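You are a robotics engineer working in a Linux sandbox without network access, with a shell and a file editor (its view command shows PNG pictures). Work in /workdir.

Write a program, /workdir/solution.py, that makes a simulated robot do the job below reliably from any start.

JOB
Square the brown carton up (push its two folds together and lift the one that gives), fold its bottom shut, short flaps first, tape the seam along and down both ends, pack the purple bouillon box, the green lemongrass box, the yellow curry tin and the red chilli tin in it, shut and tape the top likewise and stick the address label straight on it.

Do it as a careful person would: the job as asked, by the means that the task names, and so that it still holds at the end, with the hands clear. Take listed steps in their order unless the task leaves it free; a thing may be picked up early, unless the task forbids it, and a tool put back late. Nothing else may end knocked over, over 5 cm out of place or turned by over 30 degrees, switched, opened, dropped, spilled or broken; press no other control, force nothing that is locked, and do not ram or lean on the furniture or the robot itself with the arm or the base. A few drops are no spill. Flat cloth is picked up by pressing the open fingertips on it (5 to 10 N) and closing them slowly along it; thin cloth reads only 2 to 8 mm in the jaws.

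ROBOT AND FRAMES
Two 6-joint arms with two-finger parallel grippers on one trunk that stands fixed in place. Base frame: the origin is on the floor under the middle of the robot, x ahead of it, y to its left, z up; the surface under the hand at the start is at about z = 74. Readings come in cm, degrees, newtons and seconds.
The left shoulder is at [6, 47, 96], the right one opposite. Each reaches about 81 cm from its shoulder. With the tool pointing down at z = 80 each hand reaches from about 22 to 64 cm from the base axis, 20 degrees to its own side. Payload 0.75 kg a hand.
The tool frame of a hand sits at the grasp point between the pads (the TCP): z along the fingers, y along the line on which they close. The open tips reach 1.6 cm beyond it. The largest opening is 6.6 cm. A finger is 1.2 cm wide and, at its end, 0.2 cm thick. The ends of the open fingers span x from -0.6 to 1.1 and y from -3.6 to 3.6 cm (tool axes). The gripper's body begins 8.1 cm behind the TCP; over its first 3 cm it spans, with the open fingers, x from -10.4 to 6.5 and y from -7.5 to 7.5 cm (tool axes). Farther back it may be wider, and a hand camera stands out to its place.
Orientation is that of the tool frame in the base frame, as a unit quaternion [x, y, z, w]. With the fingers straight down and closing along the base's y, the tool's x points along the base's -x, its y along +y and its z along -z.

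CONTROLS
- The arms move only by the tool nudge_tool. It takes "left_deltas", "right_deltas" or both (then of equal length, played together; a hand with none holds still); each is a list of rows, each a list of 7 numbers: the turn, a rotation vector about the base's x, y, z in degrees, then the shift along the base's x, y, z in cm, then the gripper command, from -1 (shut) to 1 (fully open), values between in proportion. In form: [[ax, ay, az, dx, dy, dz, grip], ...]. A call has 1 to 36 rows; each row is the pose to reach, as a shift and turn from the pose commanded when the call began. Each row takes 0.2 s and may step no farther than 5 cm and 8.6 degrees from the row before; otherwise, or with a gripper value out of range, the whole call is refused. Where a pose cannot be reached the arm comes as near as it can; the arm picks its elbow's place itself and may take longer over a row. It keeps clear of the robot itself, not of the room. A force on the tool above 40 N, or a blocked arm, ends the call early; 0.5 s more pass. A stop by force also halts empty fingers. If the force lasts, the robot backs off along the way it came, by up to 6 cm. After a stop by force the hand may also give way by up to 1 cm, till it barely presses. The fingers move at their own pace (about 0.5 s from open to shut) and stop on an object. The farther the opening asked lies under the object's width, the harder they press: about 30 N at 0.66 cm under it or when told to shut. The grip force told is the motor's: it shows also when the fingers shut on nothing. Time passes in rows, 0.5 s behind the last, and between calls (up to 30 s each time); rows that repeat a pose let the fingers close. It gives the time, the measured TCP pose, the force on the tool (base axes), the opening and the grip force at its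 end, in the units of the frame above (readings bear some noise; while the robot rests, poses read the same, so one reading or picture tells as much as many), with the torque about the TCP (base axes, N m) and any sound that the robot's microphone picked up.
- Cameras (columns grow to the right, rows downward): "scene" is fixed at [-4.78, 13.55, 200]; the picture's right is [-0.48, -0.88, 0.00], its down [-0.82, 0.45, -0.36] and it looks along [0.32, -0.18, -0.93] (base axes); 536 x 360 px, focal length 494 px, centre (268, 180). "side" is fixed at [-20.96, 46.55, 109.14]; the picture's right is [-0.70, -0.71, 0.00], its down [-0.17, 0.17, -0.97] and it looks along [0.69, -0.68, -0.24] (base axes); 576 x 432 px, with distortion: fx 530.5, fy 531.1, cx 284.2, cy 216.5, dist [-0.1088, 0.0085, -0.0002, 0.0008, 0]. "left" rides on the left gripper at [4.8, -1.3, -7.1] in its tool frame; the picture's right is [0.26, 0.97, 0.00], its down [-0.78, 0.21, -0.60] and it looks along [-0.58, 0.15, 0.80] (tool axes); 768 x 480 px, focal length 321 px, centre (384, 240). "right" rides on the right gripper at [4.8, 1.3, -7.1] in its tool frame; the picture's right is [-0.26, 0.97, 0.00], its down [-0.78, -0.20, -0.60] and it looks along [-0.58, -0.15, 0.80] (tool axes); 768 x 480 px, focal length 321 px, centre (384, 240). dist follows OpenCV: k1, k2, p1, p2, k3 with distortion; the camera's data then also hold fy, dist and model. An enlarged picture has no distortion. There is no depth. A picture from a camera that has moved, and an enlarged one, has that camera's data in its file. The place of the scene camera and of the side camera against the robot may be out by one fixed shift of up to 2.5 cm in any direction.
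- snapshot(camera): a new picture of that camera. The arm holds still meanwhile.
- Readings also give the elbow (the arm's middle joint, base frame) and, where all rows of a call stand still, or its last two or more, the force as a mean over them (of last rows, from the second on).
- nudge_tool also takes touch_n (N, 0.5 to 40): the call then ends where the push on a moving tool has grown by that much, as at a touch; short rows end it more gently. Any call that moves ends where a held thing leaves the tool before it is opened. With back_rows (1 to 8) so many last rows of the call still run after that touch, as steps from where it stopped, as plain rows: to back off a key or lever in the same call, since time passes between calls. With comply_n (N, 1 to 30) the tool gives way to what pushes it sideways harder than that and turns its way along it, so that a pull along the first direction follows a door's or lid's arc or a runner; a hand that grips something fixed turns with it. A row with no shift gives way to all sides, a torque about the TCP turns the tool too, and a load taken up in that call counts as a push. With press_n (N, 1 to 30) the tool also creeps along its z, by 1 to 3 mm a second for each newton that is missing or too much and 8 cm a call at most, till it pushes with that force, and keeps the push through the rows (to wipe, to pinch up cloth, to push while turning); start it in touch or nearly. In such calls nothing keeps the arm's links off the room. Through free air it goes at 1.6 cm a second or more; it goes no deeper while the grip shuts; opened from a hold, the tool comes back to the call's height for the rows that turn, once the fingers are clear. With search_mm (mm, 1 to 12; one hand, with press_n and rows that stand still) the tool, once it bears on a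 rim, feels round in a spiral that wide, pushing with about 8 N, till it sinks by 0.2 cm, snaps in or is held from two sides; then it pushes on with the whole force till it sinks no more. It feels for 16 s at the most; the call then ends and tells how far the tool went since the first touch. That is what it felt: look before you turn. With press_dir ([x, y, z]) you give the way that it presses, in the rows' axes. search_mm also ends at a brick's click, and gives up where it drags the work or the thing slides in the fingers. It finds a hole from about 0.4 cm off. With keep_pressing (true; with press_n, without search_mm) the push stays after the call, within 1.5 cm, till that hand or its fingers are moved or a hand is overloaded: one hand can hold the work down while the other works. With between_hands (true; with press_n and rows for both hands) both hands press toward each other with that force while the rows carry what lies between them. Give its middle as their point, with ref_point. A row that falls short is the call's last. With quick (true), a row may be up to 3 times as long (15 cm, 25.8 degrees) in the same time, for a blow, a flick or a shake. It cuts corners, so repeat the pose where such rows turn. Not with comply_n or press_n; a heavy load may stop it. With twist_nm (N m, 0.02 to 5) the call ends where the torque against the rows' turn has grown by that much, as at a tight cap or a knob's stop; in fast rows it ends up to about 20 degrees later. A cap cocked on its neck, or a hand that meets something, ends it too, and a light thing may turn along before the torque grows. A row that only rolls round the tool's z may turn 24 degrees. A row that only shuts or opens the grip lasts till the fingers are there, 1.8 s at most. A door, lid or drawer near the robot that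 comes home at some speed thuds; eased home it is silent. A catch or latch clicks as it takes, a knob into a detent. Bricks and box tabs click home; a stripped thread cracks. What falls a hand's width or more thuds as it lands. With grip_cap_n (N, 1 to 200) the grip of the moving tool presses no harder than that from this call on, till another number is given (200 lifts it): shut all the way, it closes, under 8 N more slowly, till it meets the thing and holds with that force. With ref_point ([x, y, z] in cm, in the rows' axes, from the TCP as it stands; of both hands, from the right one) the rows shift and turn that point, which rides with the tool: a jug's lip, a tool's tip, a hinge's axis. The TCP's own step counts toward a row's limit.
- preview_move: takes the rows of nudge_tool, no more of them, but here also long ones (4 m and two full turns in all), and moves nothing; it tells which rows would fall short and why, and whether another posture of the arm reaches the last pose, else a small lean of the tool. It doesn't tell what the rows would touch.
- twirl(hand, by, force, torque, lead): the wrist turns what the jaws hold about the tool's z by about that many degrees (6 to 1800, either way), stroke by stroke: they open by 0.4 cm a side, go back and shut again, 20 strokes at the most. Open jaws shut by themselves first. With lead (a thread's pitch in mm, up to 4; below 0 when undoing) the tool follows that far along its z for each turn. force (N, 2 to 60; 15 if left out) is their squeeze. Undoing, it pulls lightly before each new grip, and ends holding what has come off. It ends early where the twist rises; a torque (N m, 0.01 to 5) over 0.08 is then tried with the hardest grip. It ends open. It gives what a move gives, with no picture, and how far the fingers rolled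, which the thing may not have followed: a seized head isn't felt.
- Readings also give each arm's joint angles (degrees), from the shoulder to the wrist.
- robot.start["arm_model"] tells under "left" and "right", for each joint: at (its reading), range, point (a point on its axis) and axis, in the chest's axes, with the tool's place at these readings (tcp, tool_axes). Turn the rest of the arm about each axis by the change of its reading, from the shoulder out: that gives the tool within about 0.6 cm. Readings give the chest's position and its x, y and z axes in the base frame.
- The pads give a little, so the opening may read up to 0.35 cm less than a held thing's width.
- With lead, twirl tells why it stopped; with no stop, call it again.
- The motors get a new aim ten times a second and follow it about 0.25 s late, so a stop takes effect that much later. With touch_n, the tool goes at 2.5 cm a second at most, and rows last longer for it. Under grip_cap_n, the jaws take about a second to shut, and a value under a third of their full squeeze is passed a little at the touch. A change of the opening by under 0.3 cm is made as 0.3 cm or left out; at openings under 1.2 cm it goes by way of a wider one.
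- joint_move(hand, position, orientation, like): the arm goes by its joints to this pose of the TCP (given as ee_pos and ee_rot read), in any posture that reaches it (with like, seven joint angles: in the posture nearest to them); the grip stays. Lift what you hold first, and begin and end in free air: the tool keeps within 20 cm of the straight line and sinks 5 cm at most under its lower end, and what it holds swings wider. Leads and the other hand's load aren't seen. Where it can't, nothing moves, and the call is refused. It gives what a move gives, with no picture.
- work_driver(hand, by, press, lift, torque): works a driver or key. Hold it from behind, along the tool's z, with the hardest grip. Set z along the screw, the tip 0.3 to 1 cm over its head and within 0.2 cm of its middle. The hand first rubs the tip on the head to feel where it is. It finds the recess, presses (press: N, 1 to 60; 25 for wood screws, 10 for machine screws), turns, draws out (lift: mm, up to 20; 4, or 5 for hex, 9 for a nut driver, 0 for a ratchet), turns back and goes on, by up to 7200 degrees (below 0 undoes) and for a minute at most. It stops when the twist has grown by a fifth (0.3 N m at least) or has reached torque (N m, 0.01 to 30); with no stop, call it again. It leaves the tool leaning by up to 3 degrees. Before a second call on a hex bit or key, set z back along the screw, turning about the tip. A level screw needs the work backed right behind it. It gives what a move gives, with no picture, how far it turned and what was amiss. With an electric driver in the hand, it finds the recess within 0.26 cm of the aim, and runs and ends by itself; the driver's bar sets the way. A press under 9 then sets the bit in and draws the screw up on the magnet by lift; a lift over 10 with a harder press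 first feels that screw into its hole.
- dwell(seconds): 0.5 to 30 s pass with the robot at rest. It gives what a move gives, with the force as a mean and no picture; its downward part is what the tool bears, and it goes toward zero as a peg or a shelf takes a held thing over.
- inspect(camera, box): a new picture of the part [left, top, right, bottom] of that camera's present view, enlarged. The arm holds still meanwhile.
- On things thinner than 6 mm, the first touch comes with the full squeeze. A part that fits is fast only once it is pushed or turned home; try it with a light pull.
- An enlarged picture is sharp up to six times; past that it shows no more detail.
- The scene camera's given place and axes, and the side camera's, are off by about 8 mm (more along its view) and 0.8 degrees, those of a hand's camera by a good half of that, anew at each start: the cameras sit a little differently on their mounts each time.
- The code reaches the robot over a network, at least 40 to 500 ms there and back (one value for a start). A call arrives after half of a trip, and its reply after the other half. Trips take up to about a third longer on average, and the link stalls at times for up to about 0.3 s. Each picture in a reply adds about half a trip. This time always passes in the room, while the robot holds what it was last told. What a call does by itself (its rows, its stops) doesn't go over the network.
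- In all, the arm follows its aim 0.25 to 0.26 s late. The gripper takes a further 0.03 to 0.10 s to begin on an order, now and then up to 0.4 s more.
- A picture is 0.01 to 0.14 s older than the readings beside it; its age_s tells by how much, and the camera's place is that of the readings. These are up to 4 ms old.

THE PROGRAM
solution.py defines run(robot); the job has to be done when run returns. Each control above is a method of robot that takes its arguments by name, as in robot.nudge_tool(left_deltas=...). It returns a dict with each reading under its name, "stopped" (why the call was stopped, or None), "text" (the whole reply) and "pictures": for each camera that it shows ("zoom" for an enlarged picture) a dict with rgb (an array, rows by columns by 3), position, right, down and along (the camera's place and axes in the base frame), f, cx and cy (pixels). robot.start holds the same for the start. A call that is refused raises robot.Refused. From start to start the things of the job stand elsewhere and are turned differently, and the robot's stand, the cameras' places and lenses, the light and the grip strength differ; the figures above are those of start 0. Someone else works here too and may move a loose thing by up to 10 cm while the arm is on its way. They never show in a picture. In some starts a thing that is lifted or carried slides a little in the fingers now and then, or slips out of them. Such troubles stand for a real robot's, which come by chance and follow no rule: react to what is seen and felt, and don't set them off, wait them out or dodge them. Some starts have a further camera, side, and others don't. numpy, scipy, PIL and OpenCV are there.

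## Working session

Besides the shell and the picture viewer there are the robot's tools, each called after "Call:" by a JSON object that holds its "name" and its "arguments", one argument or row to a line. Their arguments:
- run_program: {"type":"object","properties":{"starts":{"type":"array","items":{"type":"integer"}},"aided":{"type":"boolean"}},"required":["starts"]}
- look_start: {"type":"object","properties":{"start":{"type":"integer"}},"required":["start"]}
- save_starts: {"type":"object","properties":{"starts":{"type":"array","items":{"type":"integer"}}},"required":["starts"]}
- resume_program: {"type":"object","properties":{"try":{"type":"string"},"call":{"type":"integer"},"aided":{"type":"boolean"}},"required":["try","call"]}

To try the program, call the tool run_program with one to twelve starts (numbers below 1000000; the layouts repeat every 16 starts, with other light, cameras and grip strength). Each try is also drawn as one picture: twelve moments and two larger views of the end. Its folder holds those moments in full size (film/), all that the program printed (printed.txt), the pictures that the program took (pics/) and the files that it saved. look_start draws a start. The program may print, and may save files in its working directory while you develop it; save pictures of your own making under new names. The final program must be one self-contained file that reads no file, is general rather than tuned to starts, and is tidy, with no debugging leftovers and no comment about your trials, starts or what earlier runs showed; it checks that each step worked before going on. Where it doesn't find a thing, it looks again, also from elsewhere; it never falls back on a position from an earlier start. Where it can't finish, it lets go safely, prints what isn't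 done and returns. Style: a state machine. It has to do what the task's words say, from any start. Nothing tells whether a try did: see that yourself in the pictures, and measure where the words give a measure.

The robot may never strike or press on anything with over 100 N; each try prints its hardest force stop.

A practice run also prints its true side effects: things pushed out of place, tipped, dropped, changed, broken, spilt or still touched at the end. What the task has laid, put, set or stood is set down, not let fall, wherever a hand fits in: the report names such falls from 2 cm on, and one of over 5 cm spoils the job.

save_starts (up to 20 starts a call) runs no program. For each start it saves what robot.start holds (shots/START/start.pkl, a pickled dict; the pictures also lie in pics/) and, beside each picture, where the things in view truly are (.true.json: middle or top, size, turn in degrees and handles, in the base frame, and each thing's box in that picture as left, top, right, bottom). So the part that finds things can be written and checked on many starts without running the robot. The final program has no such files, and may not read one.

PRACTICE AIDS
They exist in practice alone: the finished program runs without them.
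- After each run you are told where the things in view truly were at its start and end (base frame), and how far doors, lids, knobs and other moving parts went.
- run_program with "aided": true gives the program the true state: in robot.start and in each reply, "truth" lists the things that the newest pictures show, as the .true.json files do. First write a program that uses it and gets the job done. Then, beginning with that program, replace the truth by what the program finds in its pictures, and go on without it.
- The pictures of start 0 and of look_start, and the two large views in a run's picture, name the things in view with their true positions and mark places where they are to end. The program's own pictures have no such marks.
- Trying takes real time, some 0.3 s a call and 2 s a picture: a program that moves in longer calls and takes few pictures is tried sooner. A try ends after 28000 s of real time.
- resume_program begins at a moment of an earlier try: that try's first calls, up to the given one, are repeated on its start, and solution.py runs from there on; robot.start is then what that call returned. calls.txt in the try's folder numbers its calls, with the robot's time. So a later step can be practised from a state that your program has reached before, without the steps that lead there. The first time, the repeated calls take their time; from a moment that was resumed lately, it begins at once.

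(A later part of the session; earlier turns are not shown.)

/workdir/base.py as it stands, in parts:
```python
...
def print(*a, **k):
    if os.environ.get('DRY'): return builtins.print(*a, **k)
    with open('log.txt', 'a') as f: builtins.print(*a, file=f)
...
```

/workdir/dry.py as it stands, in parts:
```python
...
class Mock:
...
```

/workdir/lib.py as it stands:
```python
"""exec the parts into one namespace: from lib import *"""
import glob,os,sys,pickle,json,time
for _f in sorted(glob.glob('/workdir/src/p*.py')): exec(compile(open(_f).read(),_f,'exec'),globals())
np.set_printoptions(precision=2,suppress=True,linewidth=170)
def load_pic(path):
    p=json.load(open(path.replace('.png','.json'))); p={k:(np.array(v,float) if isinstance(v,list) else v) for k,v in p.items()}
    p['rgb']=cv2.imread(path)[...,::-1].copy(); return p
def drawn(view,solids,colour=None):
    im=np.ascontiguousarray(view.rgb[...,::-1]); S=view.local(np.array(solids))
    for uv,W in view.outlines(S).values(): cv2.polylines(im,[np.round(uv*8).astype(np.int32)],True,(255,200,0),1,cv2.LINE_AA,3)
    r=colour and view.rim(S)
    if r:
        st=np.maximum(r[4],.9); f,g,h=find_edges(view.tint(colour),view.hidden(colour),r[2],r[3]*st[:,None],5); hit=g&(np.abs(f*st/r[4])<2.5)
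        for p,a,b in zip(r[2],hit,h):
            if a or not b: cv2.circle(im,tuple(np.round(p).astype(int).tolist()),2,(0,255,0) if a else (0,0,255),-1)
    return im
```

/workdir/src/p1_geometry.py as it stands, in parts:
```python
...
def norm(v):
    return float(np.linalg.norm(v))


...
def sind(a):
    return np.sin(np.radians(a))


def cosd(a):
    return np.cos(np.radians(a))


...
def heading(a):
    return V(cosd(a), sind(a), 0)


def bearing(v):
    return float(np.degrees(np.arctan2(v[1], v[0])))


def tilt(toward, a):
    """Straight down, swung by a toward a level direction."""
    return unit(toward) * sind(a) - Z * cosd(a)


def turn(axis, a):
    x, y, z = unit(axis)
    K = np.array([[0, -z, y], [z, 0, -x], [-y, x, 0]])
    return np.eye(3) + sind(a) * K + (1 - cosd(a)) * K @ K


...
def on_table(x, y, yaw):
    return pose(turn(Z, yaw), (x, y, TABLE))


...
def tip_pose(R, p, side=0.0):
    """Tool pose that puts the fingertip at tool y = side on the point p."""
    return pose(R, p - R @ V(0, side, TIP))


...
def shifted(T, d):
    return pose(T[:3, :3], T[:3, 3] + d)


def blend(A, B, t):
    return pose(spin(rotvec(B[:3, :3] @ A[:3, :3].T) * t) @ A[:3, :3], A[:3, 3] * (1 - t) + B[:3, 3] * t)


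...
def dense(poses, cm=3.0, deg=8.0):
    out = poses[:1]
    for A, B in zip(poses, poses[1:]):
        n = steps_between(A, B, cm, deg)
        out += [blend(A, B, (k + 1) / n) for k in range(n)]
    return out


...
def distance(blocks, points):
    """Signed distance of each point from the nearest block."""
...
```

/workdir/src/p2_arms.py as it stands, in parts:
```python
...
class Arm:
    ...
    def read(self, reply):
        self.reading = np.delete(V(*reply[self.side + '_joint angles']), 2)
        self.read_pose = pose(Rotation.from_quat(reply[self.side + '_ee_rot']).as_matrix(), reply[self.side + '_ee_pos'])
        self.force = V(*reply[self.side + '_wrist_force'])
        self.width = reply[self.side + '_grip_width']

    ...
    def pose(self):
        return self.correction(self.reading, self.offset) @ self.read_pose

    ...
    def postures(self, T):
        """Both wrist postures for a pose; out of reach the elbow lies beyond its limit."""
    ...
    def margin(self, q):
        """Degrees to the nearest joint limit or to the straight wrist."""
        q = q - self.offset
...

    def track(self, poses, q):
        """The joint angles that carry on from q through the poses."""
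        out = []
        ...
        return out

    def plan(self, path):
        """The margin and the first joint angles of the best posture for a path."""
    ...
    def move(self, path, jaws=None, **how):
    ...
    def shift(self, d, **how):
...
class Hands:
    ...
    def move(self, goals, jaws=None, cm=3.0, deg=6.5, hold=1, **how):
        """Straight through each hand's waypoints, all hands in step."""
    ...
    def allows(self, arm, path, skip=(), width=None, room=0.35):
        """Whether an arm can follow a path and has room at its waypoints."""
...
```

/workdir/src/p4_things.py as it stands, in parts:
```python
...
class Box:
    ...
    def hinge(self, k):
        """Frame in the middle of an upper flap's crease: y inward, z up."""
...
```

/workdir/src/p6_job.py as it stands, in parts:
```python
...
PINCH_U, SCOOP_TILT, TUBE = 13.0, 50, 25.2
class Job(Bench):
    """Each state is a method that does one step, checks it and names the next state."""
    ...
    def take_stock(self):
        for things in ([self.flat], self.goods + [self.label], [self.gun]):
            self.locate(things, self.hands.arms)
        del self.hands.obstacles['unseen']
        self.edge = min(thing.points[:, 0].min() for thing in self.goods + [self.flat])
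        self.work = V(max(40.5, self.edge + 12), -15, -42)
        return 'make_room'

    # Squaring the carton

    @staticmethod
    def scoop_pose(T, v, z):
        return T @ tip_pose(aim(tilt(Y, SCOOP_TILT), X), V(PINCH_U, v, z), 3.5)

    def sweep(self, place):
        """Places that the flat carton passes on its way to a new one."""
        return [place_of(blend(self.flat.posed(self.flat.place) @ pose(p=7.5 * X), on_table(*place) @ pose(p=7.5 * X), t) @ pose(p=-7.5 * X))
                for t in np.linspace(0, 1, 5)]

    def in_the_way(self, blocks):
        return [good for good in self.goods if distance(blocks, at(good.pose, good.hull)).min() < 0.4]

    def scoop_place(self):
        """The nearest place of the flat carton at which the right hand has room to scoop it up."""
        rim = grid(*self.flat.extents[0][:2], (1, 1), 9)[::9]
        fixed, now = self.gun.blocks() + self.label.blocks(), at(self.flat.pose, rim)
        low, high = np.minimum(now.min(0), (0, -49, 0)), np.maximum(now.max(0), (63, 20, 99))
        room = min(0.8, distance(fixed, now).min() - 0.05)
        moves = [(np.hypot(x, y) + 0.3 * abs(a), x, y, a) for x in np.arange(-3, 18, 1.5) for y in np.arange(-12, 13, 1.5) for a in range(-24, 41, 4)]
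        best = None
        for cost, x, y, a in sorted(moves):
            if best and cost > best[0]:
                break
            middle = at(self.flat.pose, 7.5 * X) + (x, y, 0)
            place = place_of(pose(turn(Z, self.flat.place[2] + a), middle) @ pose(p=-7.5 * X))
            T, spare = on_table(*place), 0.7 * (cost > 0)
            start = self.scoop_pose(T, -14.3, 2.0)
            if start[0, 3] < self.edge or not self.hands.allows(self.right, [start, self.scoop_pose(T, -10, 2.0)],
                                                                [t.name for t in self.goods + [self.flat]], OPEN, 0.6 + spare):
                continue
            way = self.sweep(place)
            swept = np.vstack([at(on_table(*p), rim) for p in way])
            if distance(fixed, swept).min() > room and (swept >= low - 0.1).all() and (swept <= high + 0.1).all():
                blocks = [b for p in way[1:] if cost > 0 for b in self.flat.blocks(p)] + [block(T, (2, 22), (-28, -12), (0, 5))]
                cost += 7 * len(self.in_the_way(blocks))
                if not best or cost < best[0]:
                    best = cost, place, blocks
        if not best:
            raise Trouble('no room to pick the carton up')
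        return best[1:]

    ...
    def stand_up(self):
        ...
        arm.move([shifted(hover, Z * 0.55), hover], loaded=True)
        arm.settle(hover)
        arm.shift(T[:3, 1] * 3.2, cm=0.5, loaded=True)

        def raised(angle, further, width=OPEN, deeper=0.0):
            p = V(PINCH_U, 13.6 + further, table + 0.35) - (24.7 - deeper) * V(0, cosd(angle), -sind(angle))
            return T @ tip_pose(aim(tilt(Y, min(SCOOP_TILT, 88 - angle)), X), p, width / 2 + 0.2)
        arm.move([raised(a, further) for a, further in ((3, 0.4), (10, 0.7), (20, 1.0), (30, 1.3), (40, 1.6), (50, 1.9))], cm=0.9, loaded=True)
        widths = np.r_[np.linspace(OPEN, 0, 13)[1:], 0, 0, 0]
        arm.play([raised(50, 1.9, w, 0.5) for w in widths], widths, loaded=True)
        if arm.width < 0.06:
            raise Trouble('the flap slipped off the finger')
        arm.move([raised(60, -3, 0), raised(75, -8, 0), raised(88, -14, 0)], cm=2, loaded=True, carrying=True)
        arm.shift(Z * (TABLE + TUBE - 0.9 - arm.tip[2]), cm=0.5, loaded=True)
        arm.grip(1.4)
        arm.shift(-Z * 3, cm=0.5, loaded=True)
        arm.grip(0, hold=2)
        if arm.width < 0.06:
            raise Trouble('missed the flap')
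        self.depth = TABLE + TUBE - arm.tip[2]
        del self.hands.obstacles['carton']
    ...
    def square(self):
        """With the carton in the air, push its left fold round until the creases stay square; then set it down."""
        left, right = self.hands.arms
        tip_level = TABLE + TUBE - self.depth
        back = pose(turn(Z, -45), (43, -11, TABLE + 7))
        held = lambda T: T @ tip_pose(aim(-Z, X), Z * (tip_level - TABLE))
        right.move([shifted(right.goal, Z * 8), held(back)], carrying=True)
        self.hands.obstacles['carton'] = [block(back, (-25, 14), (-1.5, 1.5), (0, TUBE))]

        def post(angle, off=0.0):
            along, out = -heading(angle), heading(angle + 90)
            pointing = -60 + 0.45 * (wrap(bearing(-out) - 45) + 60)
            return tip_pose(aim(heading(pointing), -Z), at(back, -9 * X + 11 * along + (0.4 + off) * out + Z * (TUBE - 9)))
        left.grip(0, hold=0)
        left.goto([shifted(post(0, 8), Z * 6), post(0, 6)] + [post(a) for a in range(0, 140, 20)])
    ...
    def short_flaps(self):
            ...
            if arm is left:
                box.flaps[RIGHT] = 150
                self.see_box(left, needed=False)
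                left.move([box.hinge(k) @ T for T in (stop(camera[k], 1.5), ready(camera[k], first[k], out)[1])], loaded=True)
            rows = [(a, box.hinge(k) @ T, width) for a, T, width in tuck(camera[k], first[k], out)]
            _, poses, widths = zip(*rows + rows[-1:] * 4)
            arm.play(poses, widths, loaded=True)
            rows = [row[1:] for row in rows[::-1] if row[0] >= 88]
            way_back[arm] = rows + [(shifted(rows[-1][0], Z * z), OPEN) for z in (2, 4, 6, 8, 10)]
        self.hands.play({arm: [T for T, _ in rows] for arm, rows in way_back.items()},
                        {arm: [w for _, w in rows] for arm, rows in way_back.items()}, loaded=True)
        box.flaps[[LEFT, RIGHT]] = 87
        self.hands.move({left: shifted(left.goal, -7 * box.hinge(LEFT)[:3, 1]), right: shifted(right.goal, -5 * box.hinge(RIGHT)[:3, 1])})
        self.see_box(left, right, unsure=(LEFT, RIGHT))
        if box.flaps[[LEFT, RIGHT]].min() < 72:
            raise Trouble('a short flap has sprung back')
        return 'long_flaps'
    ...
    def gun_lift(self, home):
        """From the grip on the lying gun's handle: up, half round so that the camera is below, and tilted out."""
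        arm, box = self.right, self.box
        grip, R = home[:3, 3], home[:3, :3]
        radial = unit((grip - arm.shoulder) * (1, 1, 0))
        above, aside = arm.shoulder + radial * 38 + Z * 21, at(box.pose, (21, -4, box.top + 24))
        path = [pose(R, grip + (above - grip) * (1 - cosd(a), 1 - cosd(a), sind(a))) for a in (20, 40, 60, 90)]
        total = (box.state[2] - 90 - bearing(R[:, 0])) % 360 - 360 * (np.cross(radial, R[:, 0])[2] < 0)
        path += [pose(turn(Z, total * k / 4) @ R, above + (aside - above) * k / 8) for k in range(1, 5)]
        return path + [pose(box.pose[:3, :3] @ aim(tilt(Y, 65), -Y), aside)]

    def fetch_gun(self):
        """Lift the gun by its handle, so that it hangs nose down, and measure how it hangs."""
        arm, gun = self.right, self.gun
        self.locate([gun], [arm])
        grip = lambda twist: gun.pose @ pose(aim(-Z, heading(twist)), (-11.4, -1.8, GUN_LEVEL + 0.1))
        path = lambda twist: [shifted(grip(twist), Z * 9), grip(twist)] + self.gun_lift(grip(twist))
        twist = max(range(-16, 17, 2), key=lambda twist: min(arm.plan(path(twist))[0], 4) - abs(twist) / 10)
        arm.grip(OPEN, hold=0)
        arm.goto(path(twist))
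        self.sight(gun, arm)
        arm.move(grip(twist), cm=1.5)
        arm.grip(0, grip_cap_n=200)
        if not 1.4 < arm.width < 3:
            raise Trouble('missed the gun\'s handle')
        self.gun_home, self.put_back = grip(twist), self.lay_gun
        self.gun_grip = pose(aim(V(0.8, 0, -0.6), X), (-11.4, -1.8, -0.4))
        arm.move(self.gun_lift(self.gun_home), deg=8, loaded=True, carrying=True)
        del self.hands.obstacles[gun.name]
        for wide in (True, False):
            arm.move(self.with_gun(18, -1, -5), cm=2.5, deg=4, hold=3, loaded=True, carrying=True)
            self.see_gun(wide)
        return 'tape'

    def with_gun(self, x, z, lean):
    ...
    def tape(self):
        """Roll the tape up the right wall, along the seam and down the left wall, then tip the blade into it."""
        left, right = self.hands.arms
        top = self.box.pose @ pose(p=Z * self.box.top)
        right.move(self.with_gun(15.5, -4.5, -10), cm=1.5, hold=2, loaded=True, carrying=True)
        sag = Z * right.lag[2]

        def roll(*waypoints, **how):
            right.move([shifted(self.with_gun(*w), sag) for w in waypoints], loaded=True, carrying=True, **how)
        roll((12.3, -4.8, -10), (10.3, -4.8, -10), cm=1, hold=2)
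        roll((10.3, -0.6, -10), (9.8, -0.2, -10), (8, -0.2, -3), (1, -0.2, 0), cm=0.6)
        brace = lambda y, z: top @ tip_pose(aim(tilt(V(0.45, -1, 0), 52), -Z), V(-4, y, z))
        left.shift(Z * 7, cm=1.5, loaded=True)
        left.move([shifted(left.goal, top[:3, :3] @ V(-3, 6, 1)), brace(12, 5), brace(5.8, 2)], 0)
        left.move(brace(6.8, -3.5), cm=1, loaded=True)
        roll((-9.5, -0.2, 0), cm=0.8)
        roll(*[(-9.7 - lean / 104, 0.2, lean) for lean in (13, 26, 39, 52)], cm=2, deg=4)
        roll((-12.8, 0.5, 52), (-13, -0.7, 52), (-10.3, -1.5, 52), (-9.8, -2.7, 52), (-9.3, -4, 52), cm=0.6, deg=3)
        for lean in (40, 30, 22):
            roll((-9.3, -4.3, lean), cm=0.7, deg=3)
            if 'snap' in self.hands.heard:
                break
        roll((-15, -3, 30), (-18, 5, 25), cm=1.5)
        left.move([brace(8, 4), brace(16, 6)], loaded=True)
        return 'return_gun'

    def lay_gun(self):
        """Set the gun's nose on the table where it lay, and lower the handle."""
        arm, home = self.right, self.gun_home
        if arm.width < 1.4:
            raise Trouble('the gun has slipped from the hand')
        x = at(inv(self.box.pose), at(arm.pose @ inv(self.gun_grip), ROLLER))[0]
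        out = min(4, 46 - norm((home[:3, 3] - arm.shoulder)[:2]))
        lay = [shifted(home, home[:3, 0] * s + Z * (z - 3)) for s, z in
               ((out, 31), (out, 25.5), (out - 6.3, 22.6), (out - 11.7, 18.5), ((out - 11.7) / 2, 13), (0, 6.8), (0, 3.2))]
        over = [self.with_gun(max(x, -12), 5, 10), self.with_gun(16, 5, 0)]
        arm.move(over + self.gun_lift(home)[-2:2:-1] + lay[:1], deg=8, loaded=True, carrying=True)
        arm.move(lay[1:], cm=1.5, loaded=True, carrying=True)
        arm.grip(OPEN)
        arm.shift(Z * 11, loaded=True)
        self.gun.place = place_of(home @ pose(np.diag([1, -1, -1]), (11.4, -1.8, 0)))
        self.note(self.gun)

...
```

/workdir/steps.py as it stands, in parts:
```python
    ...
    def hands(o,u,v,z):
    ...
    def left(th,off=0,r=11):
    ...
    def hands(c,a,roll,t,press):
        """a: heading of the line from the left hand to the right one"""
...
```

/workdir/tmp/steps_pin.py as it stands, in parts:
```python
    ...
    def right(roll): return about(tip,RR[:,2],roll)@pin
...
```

```bash
cd /workdir && for l in 181 229 231 313 316 334 347 350 419 447; do sed -n "${l}p" src/p6_job.py | cut -c1-150; done; cat > tmp/t12.py <<'E'
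import sys; sys.path.insert(0,'/workdir')
from dry import *
rb=Mock(8); J=Job(rb); R=J.right; L=J.left
for W in ((39.4,-15,-37),(40.5,-15,-42),(41.5,-15,-42),(41,-16.5,-42),(41,-16.5,-47)):
  for up in (False,True):
    J.box=Box(W,90,up)
    for al in (33,41,50):
        J.gun_grip=pose(aim(V(cosd(al),0,-sind(al)),X),(-11.4,-1.8,-.4))
        pts=[(18,-1,-5),(10.3,-4.8,-10),(10,0,-10),(1,0,0),(-9.5,0,0),(-10,1,26),(-10.2,1,52),(-12.8,1.2,52),(-9.3,-3.3,52),(-9.3,-3.6,22),(-15,-2,30),(-18,6,25),(-12,5,10),(16,5,0)]
        P=[J.with_gun(*p) for p in pts]; m,q=R.plan(P); tr=R.track(P,q)
        print(W,up,al,[round(R.margin(q)) for q in tr],[round(norm(T[:3,3]-20*T[:3,2]-R.shoulder)) for T in P[4:12]])
E
python3 tmp/t12.py
```

```text
        table = at(arm.feel(-Z, 3), (0, 3.5, TIP))[2] - TABLE
        self.hands.move({left: shifted(left.goal, V(-3, 14, 4)), right: [shifted(held(down), Z * 5), held(down)]}, cm=1.5, loaded=True)
        right.shift(Z * 8, loaded=True)
        self.hands.play({arm: [T for T, _ in rows] for arm, rows in way_back.items()},
        self.hands.move({left: shifted(left.goal, -7 * box.hinge(LEFT)[:3, 1]), right: shifted(right.goal, -5 * box.hinge(RIGHT)[:3, 1])})
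        self.hands.move({}, {left: 5, right: OPEN}, hold=0)
        left.move([back(x, x, BOARD, ahead=x / 66) for x in np.linspace(0, 70, 5)[1:]], deg=6, loaded=True)
        left.play(*zip(*rows), loaded=True)
            right.move([shifted(self.with_gun(*w), sag) for w in waypoints], loaded=True, carrying=True, **how)
        arm.move(over + self.gun_lift(home)[-2:2:-1] + lay[:1], deg=8, loaded=True, carrying=True)
(39.4, -15, -37) False 33 [-3, 35, 19, 44, 49, 42, 30, 27, 36, 53, 39, -1, 30, -10] [52, 54, 55, 57, 53, 50, 54, 60]
(39.4, -15, -37) False 41 [21, 45, 33, 54, 55, 52, 40, 36, 44, 57, 50, 23, 42, 10] [49, 51, 53, 54, 50, 48, 52, 58]
(39.4, -15, -37) False 50 [36, 54, 46, 45, 41, 55, 49, 46, 53, 45, 60, 39, 54, 29] [46, 48, 49, 51, 47, 44, 49, 55]
(39.4, -15, -37) True 33 [31, 51, 42, 55, 53, 54, 37, 34, 41, 55, 50, 35, 53, 27] [47, 49, 52, 54, 50, 46, 50, 55]
(39.4, -15, -37) True 41 [42, 53, 51, 44, 41, 56, 45, 42, 45, 46, 59, 46, 54, 39] [44, 46, 50, 51, 48, 43, 48, 53]
(39.4, -15, -37) True 50 [52, 45, 51, 32, 27, 46, 51, 47, 49, 35, 52, 57, 41, 50] [41, 43, 46, 48, 45, 40, 45, 50]
(40.5, -15, -42) False 33 [9, 38, 23, 43, 46, 33, 20, 5, 32, 48, 29, -10, 22, -10] [53, 56, 58, 60, 56, 52, 57, 62]
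(40.5, -15, -42) False 41 [27, 48, 37, 53, 56, 45, 35, 26, 41, 58, 41, 6, 37, 15] [50, 53, 55, 57, 53, 49, 54, 60]
(40.5, -15, -42) False 50 [40, 51, 49, 44, 42, 56, 46, 41, 48, 48, 53, 29, 49, 33] [47, 50, 52, 54, 50, 46, 51, 57]
(40.5, -15, -42) True 33 [36, 53, 45, 54, 53, 51, 33, 26, 35, 59, 46, 23, 47, 31] [48, 51, 55, 57, 53, 48, 53, 58]
(40.5, -15, -42) True 41 [46, 50, 54, 43, 41, 59, 40, 36, 39, 49, 53, 37, 56, 42] [45, 49, 53, 54, 51, 45, 50, 55]
(40.5, -15, -42) True 50 [49, 41, 47, 30, 28, 49, 45, 41, 43, 39, 55, 49, 44, 51] [42, 45, 49, 51, 48, 42, 47, 52]
(41.5, -15, -42) False 33 [0, 34, 19, 41, 44, 32, 21, 6, 33, 47, 28, -10, 21, -10] [53, 56, 58, 60, 56, 52, 57, 62]
(41.5, -15, -42) False 41 [22, 45, 33, 51, 54, 44, 35, 26, 42, 57, 41, 6, 35, 9] [51, 53, 55, 57, 53, 50, 54, 60]
(41.5, -15, -42) False 50 [37, 51, 46, 44, 42, 56, 48, 41, 48, 47, 53, 28, 48, 29] [47, 50, 52, 54, 50, 47, 51, 57]
(41.5, -15, -42) True 33 [32, 50, 41, 55, 53, 51, 34, 27, 35, 58, 46, 22, 46, 27] [48, 51, 55, 57, 53, 48, 53, 58]
(41.5, -15, -42) True 41 [43, 51, 51, 43, 41, 58, 40, 36, 39, 48, 53, 36, 56, 39] [46, 49, 52, 54, 51, 45, 50, 55]
(41.5, -15, -42) True 50 [50, 42, 48, 31, 28, 48, 45, 42, 43, 38, 54, 49, 43, 50] [42, 46, 49, 51, 48, 42, 47, 52]
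(41, -16.5, -42) False 33 [7, 37, 23, 44, 48, 38, 28, 18, 33, 51, 35, -10, 27, -10] [52, 55, 57, 58, 54, 51, 56, 61]
(41, -16.5, -42) False 41 [25, 48, 36, 54, 55, 49, 38, 33, 42, 58, 46, 16, 40, 14] [50, 52, 54, 56, 52, 48, 53, 59]
(41, -16.5, -42) False 50 [39, 52, 48, 44, 41, 57, 48, 45, 51, 47, 57, 34, 52, 32] [46, 49, 51, 53, 48, 45, 50, 56]
(41, -16.5, -42) True 33 [35, 53, 44, 55, 53, 52, 35, 31, 38, 57, 48, 29, 50, 30] [47, 50, 54, 56, 52, 47, 52, 57]
(41, -16.5, -42) True 41 [45, 51, 54, 43, 41, 58, 43, 39, 42, 48, 56, 42, 55, 41] [44, 47, 51, 53, 49, 44, 49, 54]
(41, -16.5, -42) True 50 [51, 43, 49, 31, 27, 48, 48, 44, 46, 38, 54, 53, 43, 52] [41, 44, 48, 50, 46, 41, 46, 51]
(41, -16.5, -47) False 33 [21, 44, 31, 46, 46, 29, 9, -10, 26, 46, 22, -10, 20, 3] [53, 57, 60, 61, 57, 53, 58, 63]
(41, -16.5, -47) False 41 [35, 54, 43, 56, 56, 42, 28, 16, 38, 56, 36, -10, 35, 24] [50, 54, 57, 59, 55, 50, 55, 61]
(41, -16.5, -47) False 50 [47, 48, 54, 43, 42, 53, 42, 34, 44, 51, 49, 23, 48, 39] [47, 51, 54, 56, 51, 47, 52, 58]
(41, -16.5, -47) True 33 [43, 56, 50, 54, 53, 48, 28, 16, 31, 59, 41, 15, 46, 37] [48, 52, 57, 59, 55, 49, 54, 59]
(41, -16.5, -47) True 41 [52, 47, 54, 42, 42, 58, 36, 32, 36, 52, 50, 31, 56, 48] [45, 49, 54, 56, 52, 46, 51, 56]
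(41, -16.5, -47) True 50 [46, 38, 44, 29, 28, 52, 42, 38, 40, 42, 54, 45, 46, 48] [42, 46, 51, 53, 49, 43, 48, 53]
```

```bash
cd /workdir && python3 - <<'E'
s=open('src/p6_job.py').read()
def rep(a,b):
    global s
    assert s.count(a)==1,(s.count(a),a); s=s.replace(a,b)
rep("""            T, spare = on_table(*place), 0.7 * (cost > 0)
            start = self.scoop_pose(T, -14.3, 2.0)
            if start[0, 3] < self.edge or not self.hands.allows(self.right, [start, self.scoop_pose(T, -10, 2.0)],
                                                                [t.name for t in self.goods + [self.flat]], OPEN, 0.6 + spare):
                continue
""","""            T, spare = on_table(*place), 0.9 * (cost > 0)
            start = self.scoop_pose(T, -14.3, 0)
            if start[0, 3] < self.edge - 1.5 + spare or distance(FURNITURE[1:] + fixed, at(start, self.right.shapes[-1])).min() < 0.5 + spare:
                continue
            if self.right.plan([start] + self.raising(T, 0, (0, 0), (50, 1.9), (88, -14)))[0] < 5 + spare * 3:
                continue
""")
rep("""    def sweep(self, place):""","""    @staticmethod
    def raising(T, table, *stages, width=OPEN, deeper=0.0):
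        \"\"\"Tool poses under the carton's near edge, by its angle and by how far its far edge has slid on.\"\"\"
        return [T @ tip_pose(aim(tilt(Y, min(SCOOP_TILT, 88 - a)), X),
                             V(PINCH_U, 13.6 + slid, table + 0.35) - (24.7 - deeper) * V(0, cosd(a), -sind(a)), width / 2 + 0.2) for a, slid in stages]

    def sweep(self, place):""")
a=s.index("\n        def raised("); b=s.index("        widths = np.r_")
s=s[:a]+"        arm.move(self.raising(T, table, (3, 0.4), (10, 0.7), (20, 1.0), (30, 1.3), (40, 1.6), (50, 1.9)), cm=0.9, loaded=True)\n"+s[b:]
rep("[raised(50, 1.9, w, 0.5) for w in widths]","[self.raising(T, table, (50, 1.9), width=w, deeper=0.5)[0] for w in widths]")
rep("[raised(60, -3, 0), raised(75, -8, 0), raised(88, -14, 0)]","self.raising(T, table, (60, -3), (75, -8), (88, -14), width=0)")
rep("max(40.5, self.edge + 12)","np.clip(self.edge + 11.5, 40, 41)")
rep("""right.move([shifted(right.goal, Z * 8), held(back)], carrying=True)""","""right.move([shifted(blend(right.goal, held(back), 0.15), Z * 5), held(back)], carrying=True)""")
rep("""right: [shifted(held(down), Z * 5), held(down)]}""","""right: held(down)}""")
rep("""        right.shift(Z * 8, loaded=True)
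        self.box = Box(self.work""","""        right.move(down @ tip_pose(aim(tilt(Y, 20), X), Z * (TUBE + 3)), loaded=True)
        self.box = Box(self.work""")
rep("for z in (2, 4, 6, 8, 10)]","for z in (2, 4, 6, 7)]")
rep("shifted(left.goal, -7 * box.hinge(LEFT)[:3, 1]), right: shifted(right.goal, -5 * box.hinge(RIGHT)[:3, 1])","shifted(left.goal, Z * 3 - 7 * box.hinge(LEFT)[:3, 1]), right: shifted(right.goal, Z * 2 - 5 * box.hinge(RIGHT)[:3, 1] - 2 * box.pose[:3, 1])")
rep("aim(tilt(Y, 65), -Y)","aim(tilt(Y, 70), -Y)")
rep("aim(V(0.8, 0, -0.6), X)","aim(V(1, 0, -1), X)")
rep("roll((-15, -3, 30), (-18, 5, 25), cm=1.5)","roll((-14.5, -3.5, 35), (-15, 2.5, 42), cm=1.5)")
rep("over = [self.with_gun(max(x, -12), 5, 10), self.with_gun(16, 5, 0)]","over = [self.with_gun(max(x, -11), 4, 25 * (x < 0)), self.with_gun(max(x, 0), 4, 0), self.with_gun(14, 4, 0)]")
open('src/p6_job.py','w').write(s)
E
cat > tmp/t12.py <<'E'
import sys; sys.path.insert(0,'/workdir')
from dry import *
rb=Mock(8); J=Job(rb); R=J.right; L=J.left
corner = V(11.35 - 3.3 * sind(40), 3.3 * cosd(40) - 7.85, 0)
def clasp(arm, middle, line, roll, pitch, press):
    B = pose(turn(heading(line), roll) @ turn(Z, line - bearing(corner)), middle)
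    inward = arm.sign * heading(-40); R = B[:3, :3] @ aim(inward, Z)
    return tip_pose(turn(np.cross(Z, R[:, 2]), 90 - pitch) @ R, at(B, -arm.sign * corner + inward * press))
for b,mid,c,last in (((44,-6,95),-85,(44,-5,80.4),-90),((43,-8,97),-85,(41,-15,80.4),-72),((43,-8,97),-85,(41,-14,80.4),-82),((43,-8,97),-85,(41,-13,80.4),-90),((43,-8,97),-90,(41,-14,80.4),-86)):
  for way in (1,-1):
    a=V(41,-15,85.5); b=V(*b); c=V(*c); line=-72
    legs=[(a + Z * 5, line, 0, 50, -5.5), (a, line, 0, 50, -4.5),(a, line, 0, 50, 1.3),(a + Z * 5, line, 0, 50, 1.3), (b, mid, 0, 90, 1.6)]+[(b, mid, way * r, 90, 1.6) for r in range(30, 181, 30)]+[(c + Z * 7, last, 180, 50, 1.3), (c, last, 180, 50, 1.3),(c + Z * 2, last, 180, 48, -4.5), (c + Z * 8, last, 180, 48, -7)]
    for arm in (L,R):
        P=[clasp(arm,*x) for x in legs]; out=[]
        for q in arm.postures(P[0]):
            tr=np.array(arm.track(dense(P),q)); m=[arm.margin(x) for x in tr]; out.append((min(m),int(np.argmin(m)),len(m),tr[np.argmin(m)].round()))
        print(c,last,way,arm.side,max(out,key=lambda o:o[0]))
E
python3 tmp/t12.py | sed 's/np.float64//; s/array//' | cut -c1-150
```

```text
[44.  -5.  80.4] -90 1 left ((18.854655459652736), 4, 52, ([51., 36., 89., 69., 25., 92.]))
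[44.  -5.  80.4] -90 1 right ((28.934198765923306), 30, 52, ([ 14.,  41.,  96.,  96.,  94., -93.]))
[44.  -5.  80.4] -90 -1 left ((18.854655459652736), 4, 52, ([  51.,   36.,   89., -111.,  -25.,  -88.]))
[44.  -5.  80.4] -90 -1 right ((14.31319827528253), 36, 52, ([ 14.,  39.,  94., -91., -91.,  47.]))
[ 41.  -15.   80.4] -72 1 left ((-2.4173723057999297), 44, 52, ([  57.,   37.,   94.,  104.,    4., -106.]))
[ 41.  -15.   80.4] -72 1 right ((28.943073804242154), 45, 52, ([  10.,   41.,   92.,   49.,   74., -133.]))
[ 41.  -15.   80.4] -72 -1 left ((-2.4173723057999297), 44, 52, ([ 57.,  37.,  94., -76.,  -4.,  74.]))
[ 41.  -15.   80.4] -72 -1 right ((12.68282357345845), 36, 52, ([ 12.,  35.,  98., -92., -92.,  47.]))
[ 41.  -14.   80.4] -82 1 left ((9.73032468052439), 45, 52, ([  51.,   41.,   92.,   94.,   16., -108.]))
[ 41.  -14.   80.4] -82 1 right ((30.736124175983207), 29, 52, ([ 12.,  36., 102.,  96.,  95., -86.]))
[ 41.  -14.   80.4] -82 -1 left ((9.73032468052439), 45, 52, ([ 51.,  41.,  92., -86., -16.,  72.]))
[ 41.  -14.   80.4] -82 -1 right ((12.68282357345845), 36, 52, ([ 12.,  35.,  98., -92., -92.,  47.]))
[ 41.  -13.   80.4] -90 1 left ((18.854655459652736), 4, 52, ([51., 36., 89., 69., 25., 92.]))
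[ 41.  -13.   80.4] -90 1 right ((30.736124175983207), 29, 52, ([ 12.,  36., 102.,  96.,  95., -86.]))
[ 41.  -13.   80.4] -90 -1 left ((18.854655459652736), 4, 52, ([  51.,   36.,   89., -111.,  -25.,  -88.]))
[ 41.  -13.   80.4] -90 -1 right ((12.68282357345845), 36, 52, ([ 12.,  35.,  98., -92., -92.,  47.]))
[ 41.  -14.   80.4] -86 1 left ((14.129267587160129), 45, 52, ([  49.,   42.,   90.,   86.,   20., -104.]))
[ 41.  -14.   80.4] -86 1 right ((33.65352816874275), 28, 52, ([ 13.,  33., 109., 101.,  92., -83.]))
[ 41.  -14.   80.4] -86 -1 left ((14.129267587160129), 45, 52, ([ 49.,  42.,  90., -94., -20.,  76.]))
[ 41.  -14.   80.4] -86 -1 right ((16.410759564459312), 36, 52, ([ 12.,  31., 105., -89., -89.,  44.]))
```

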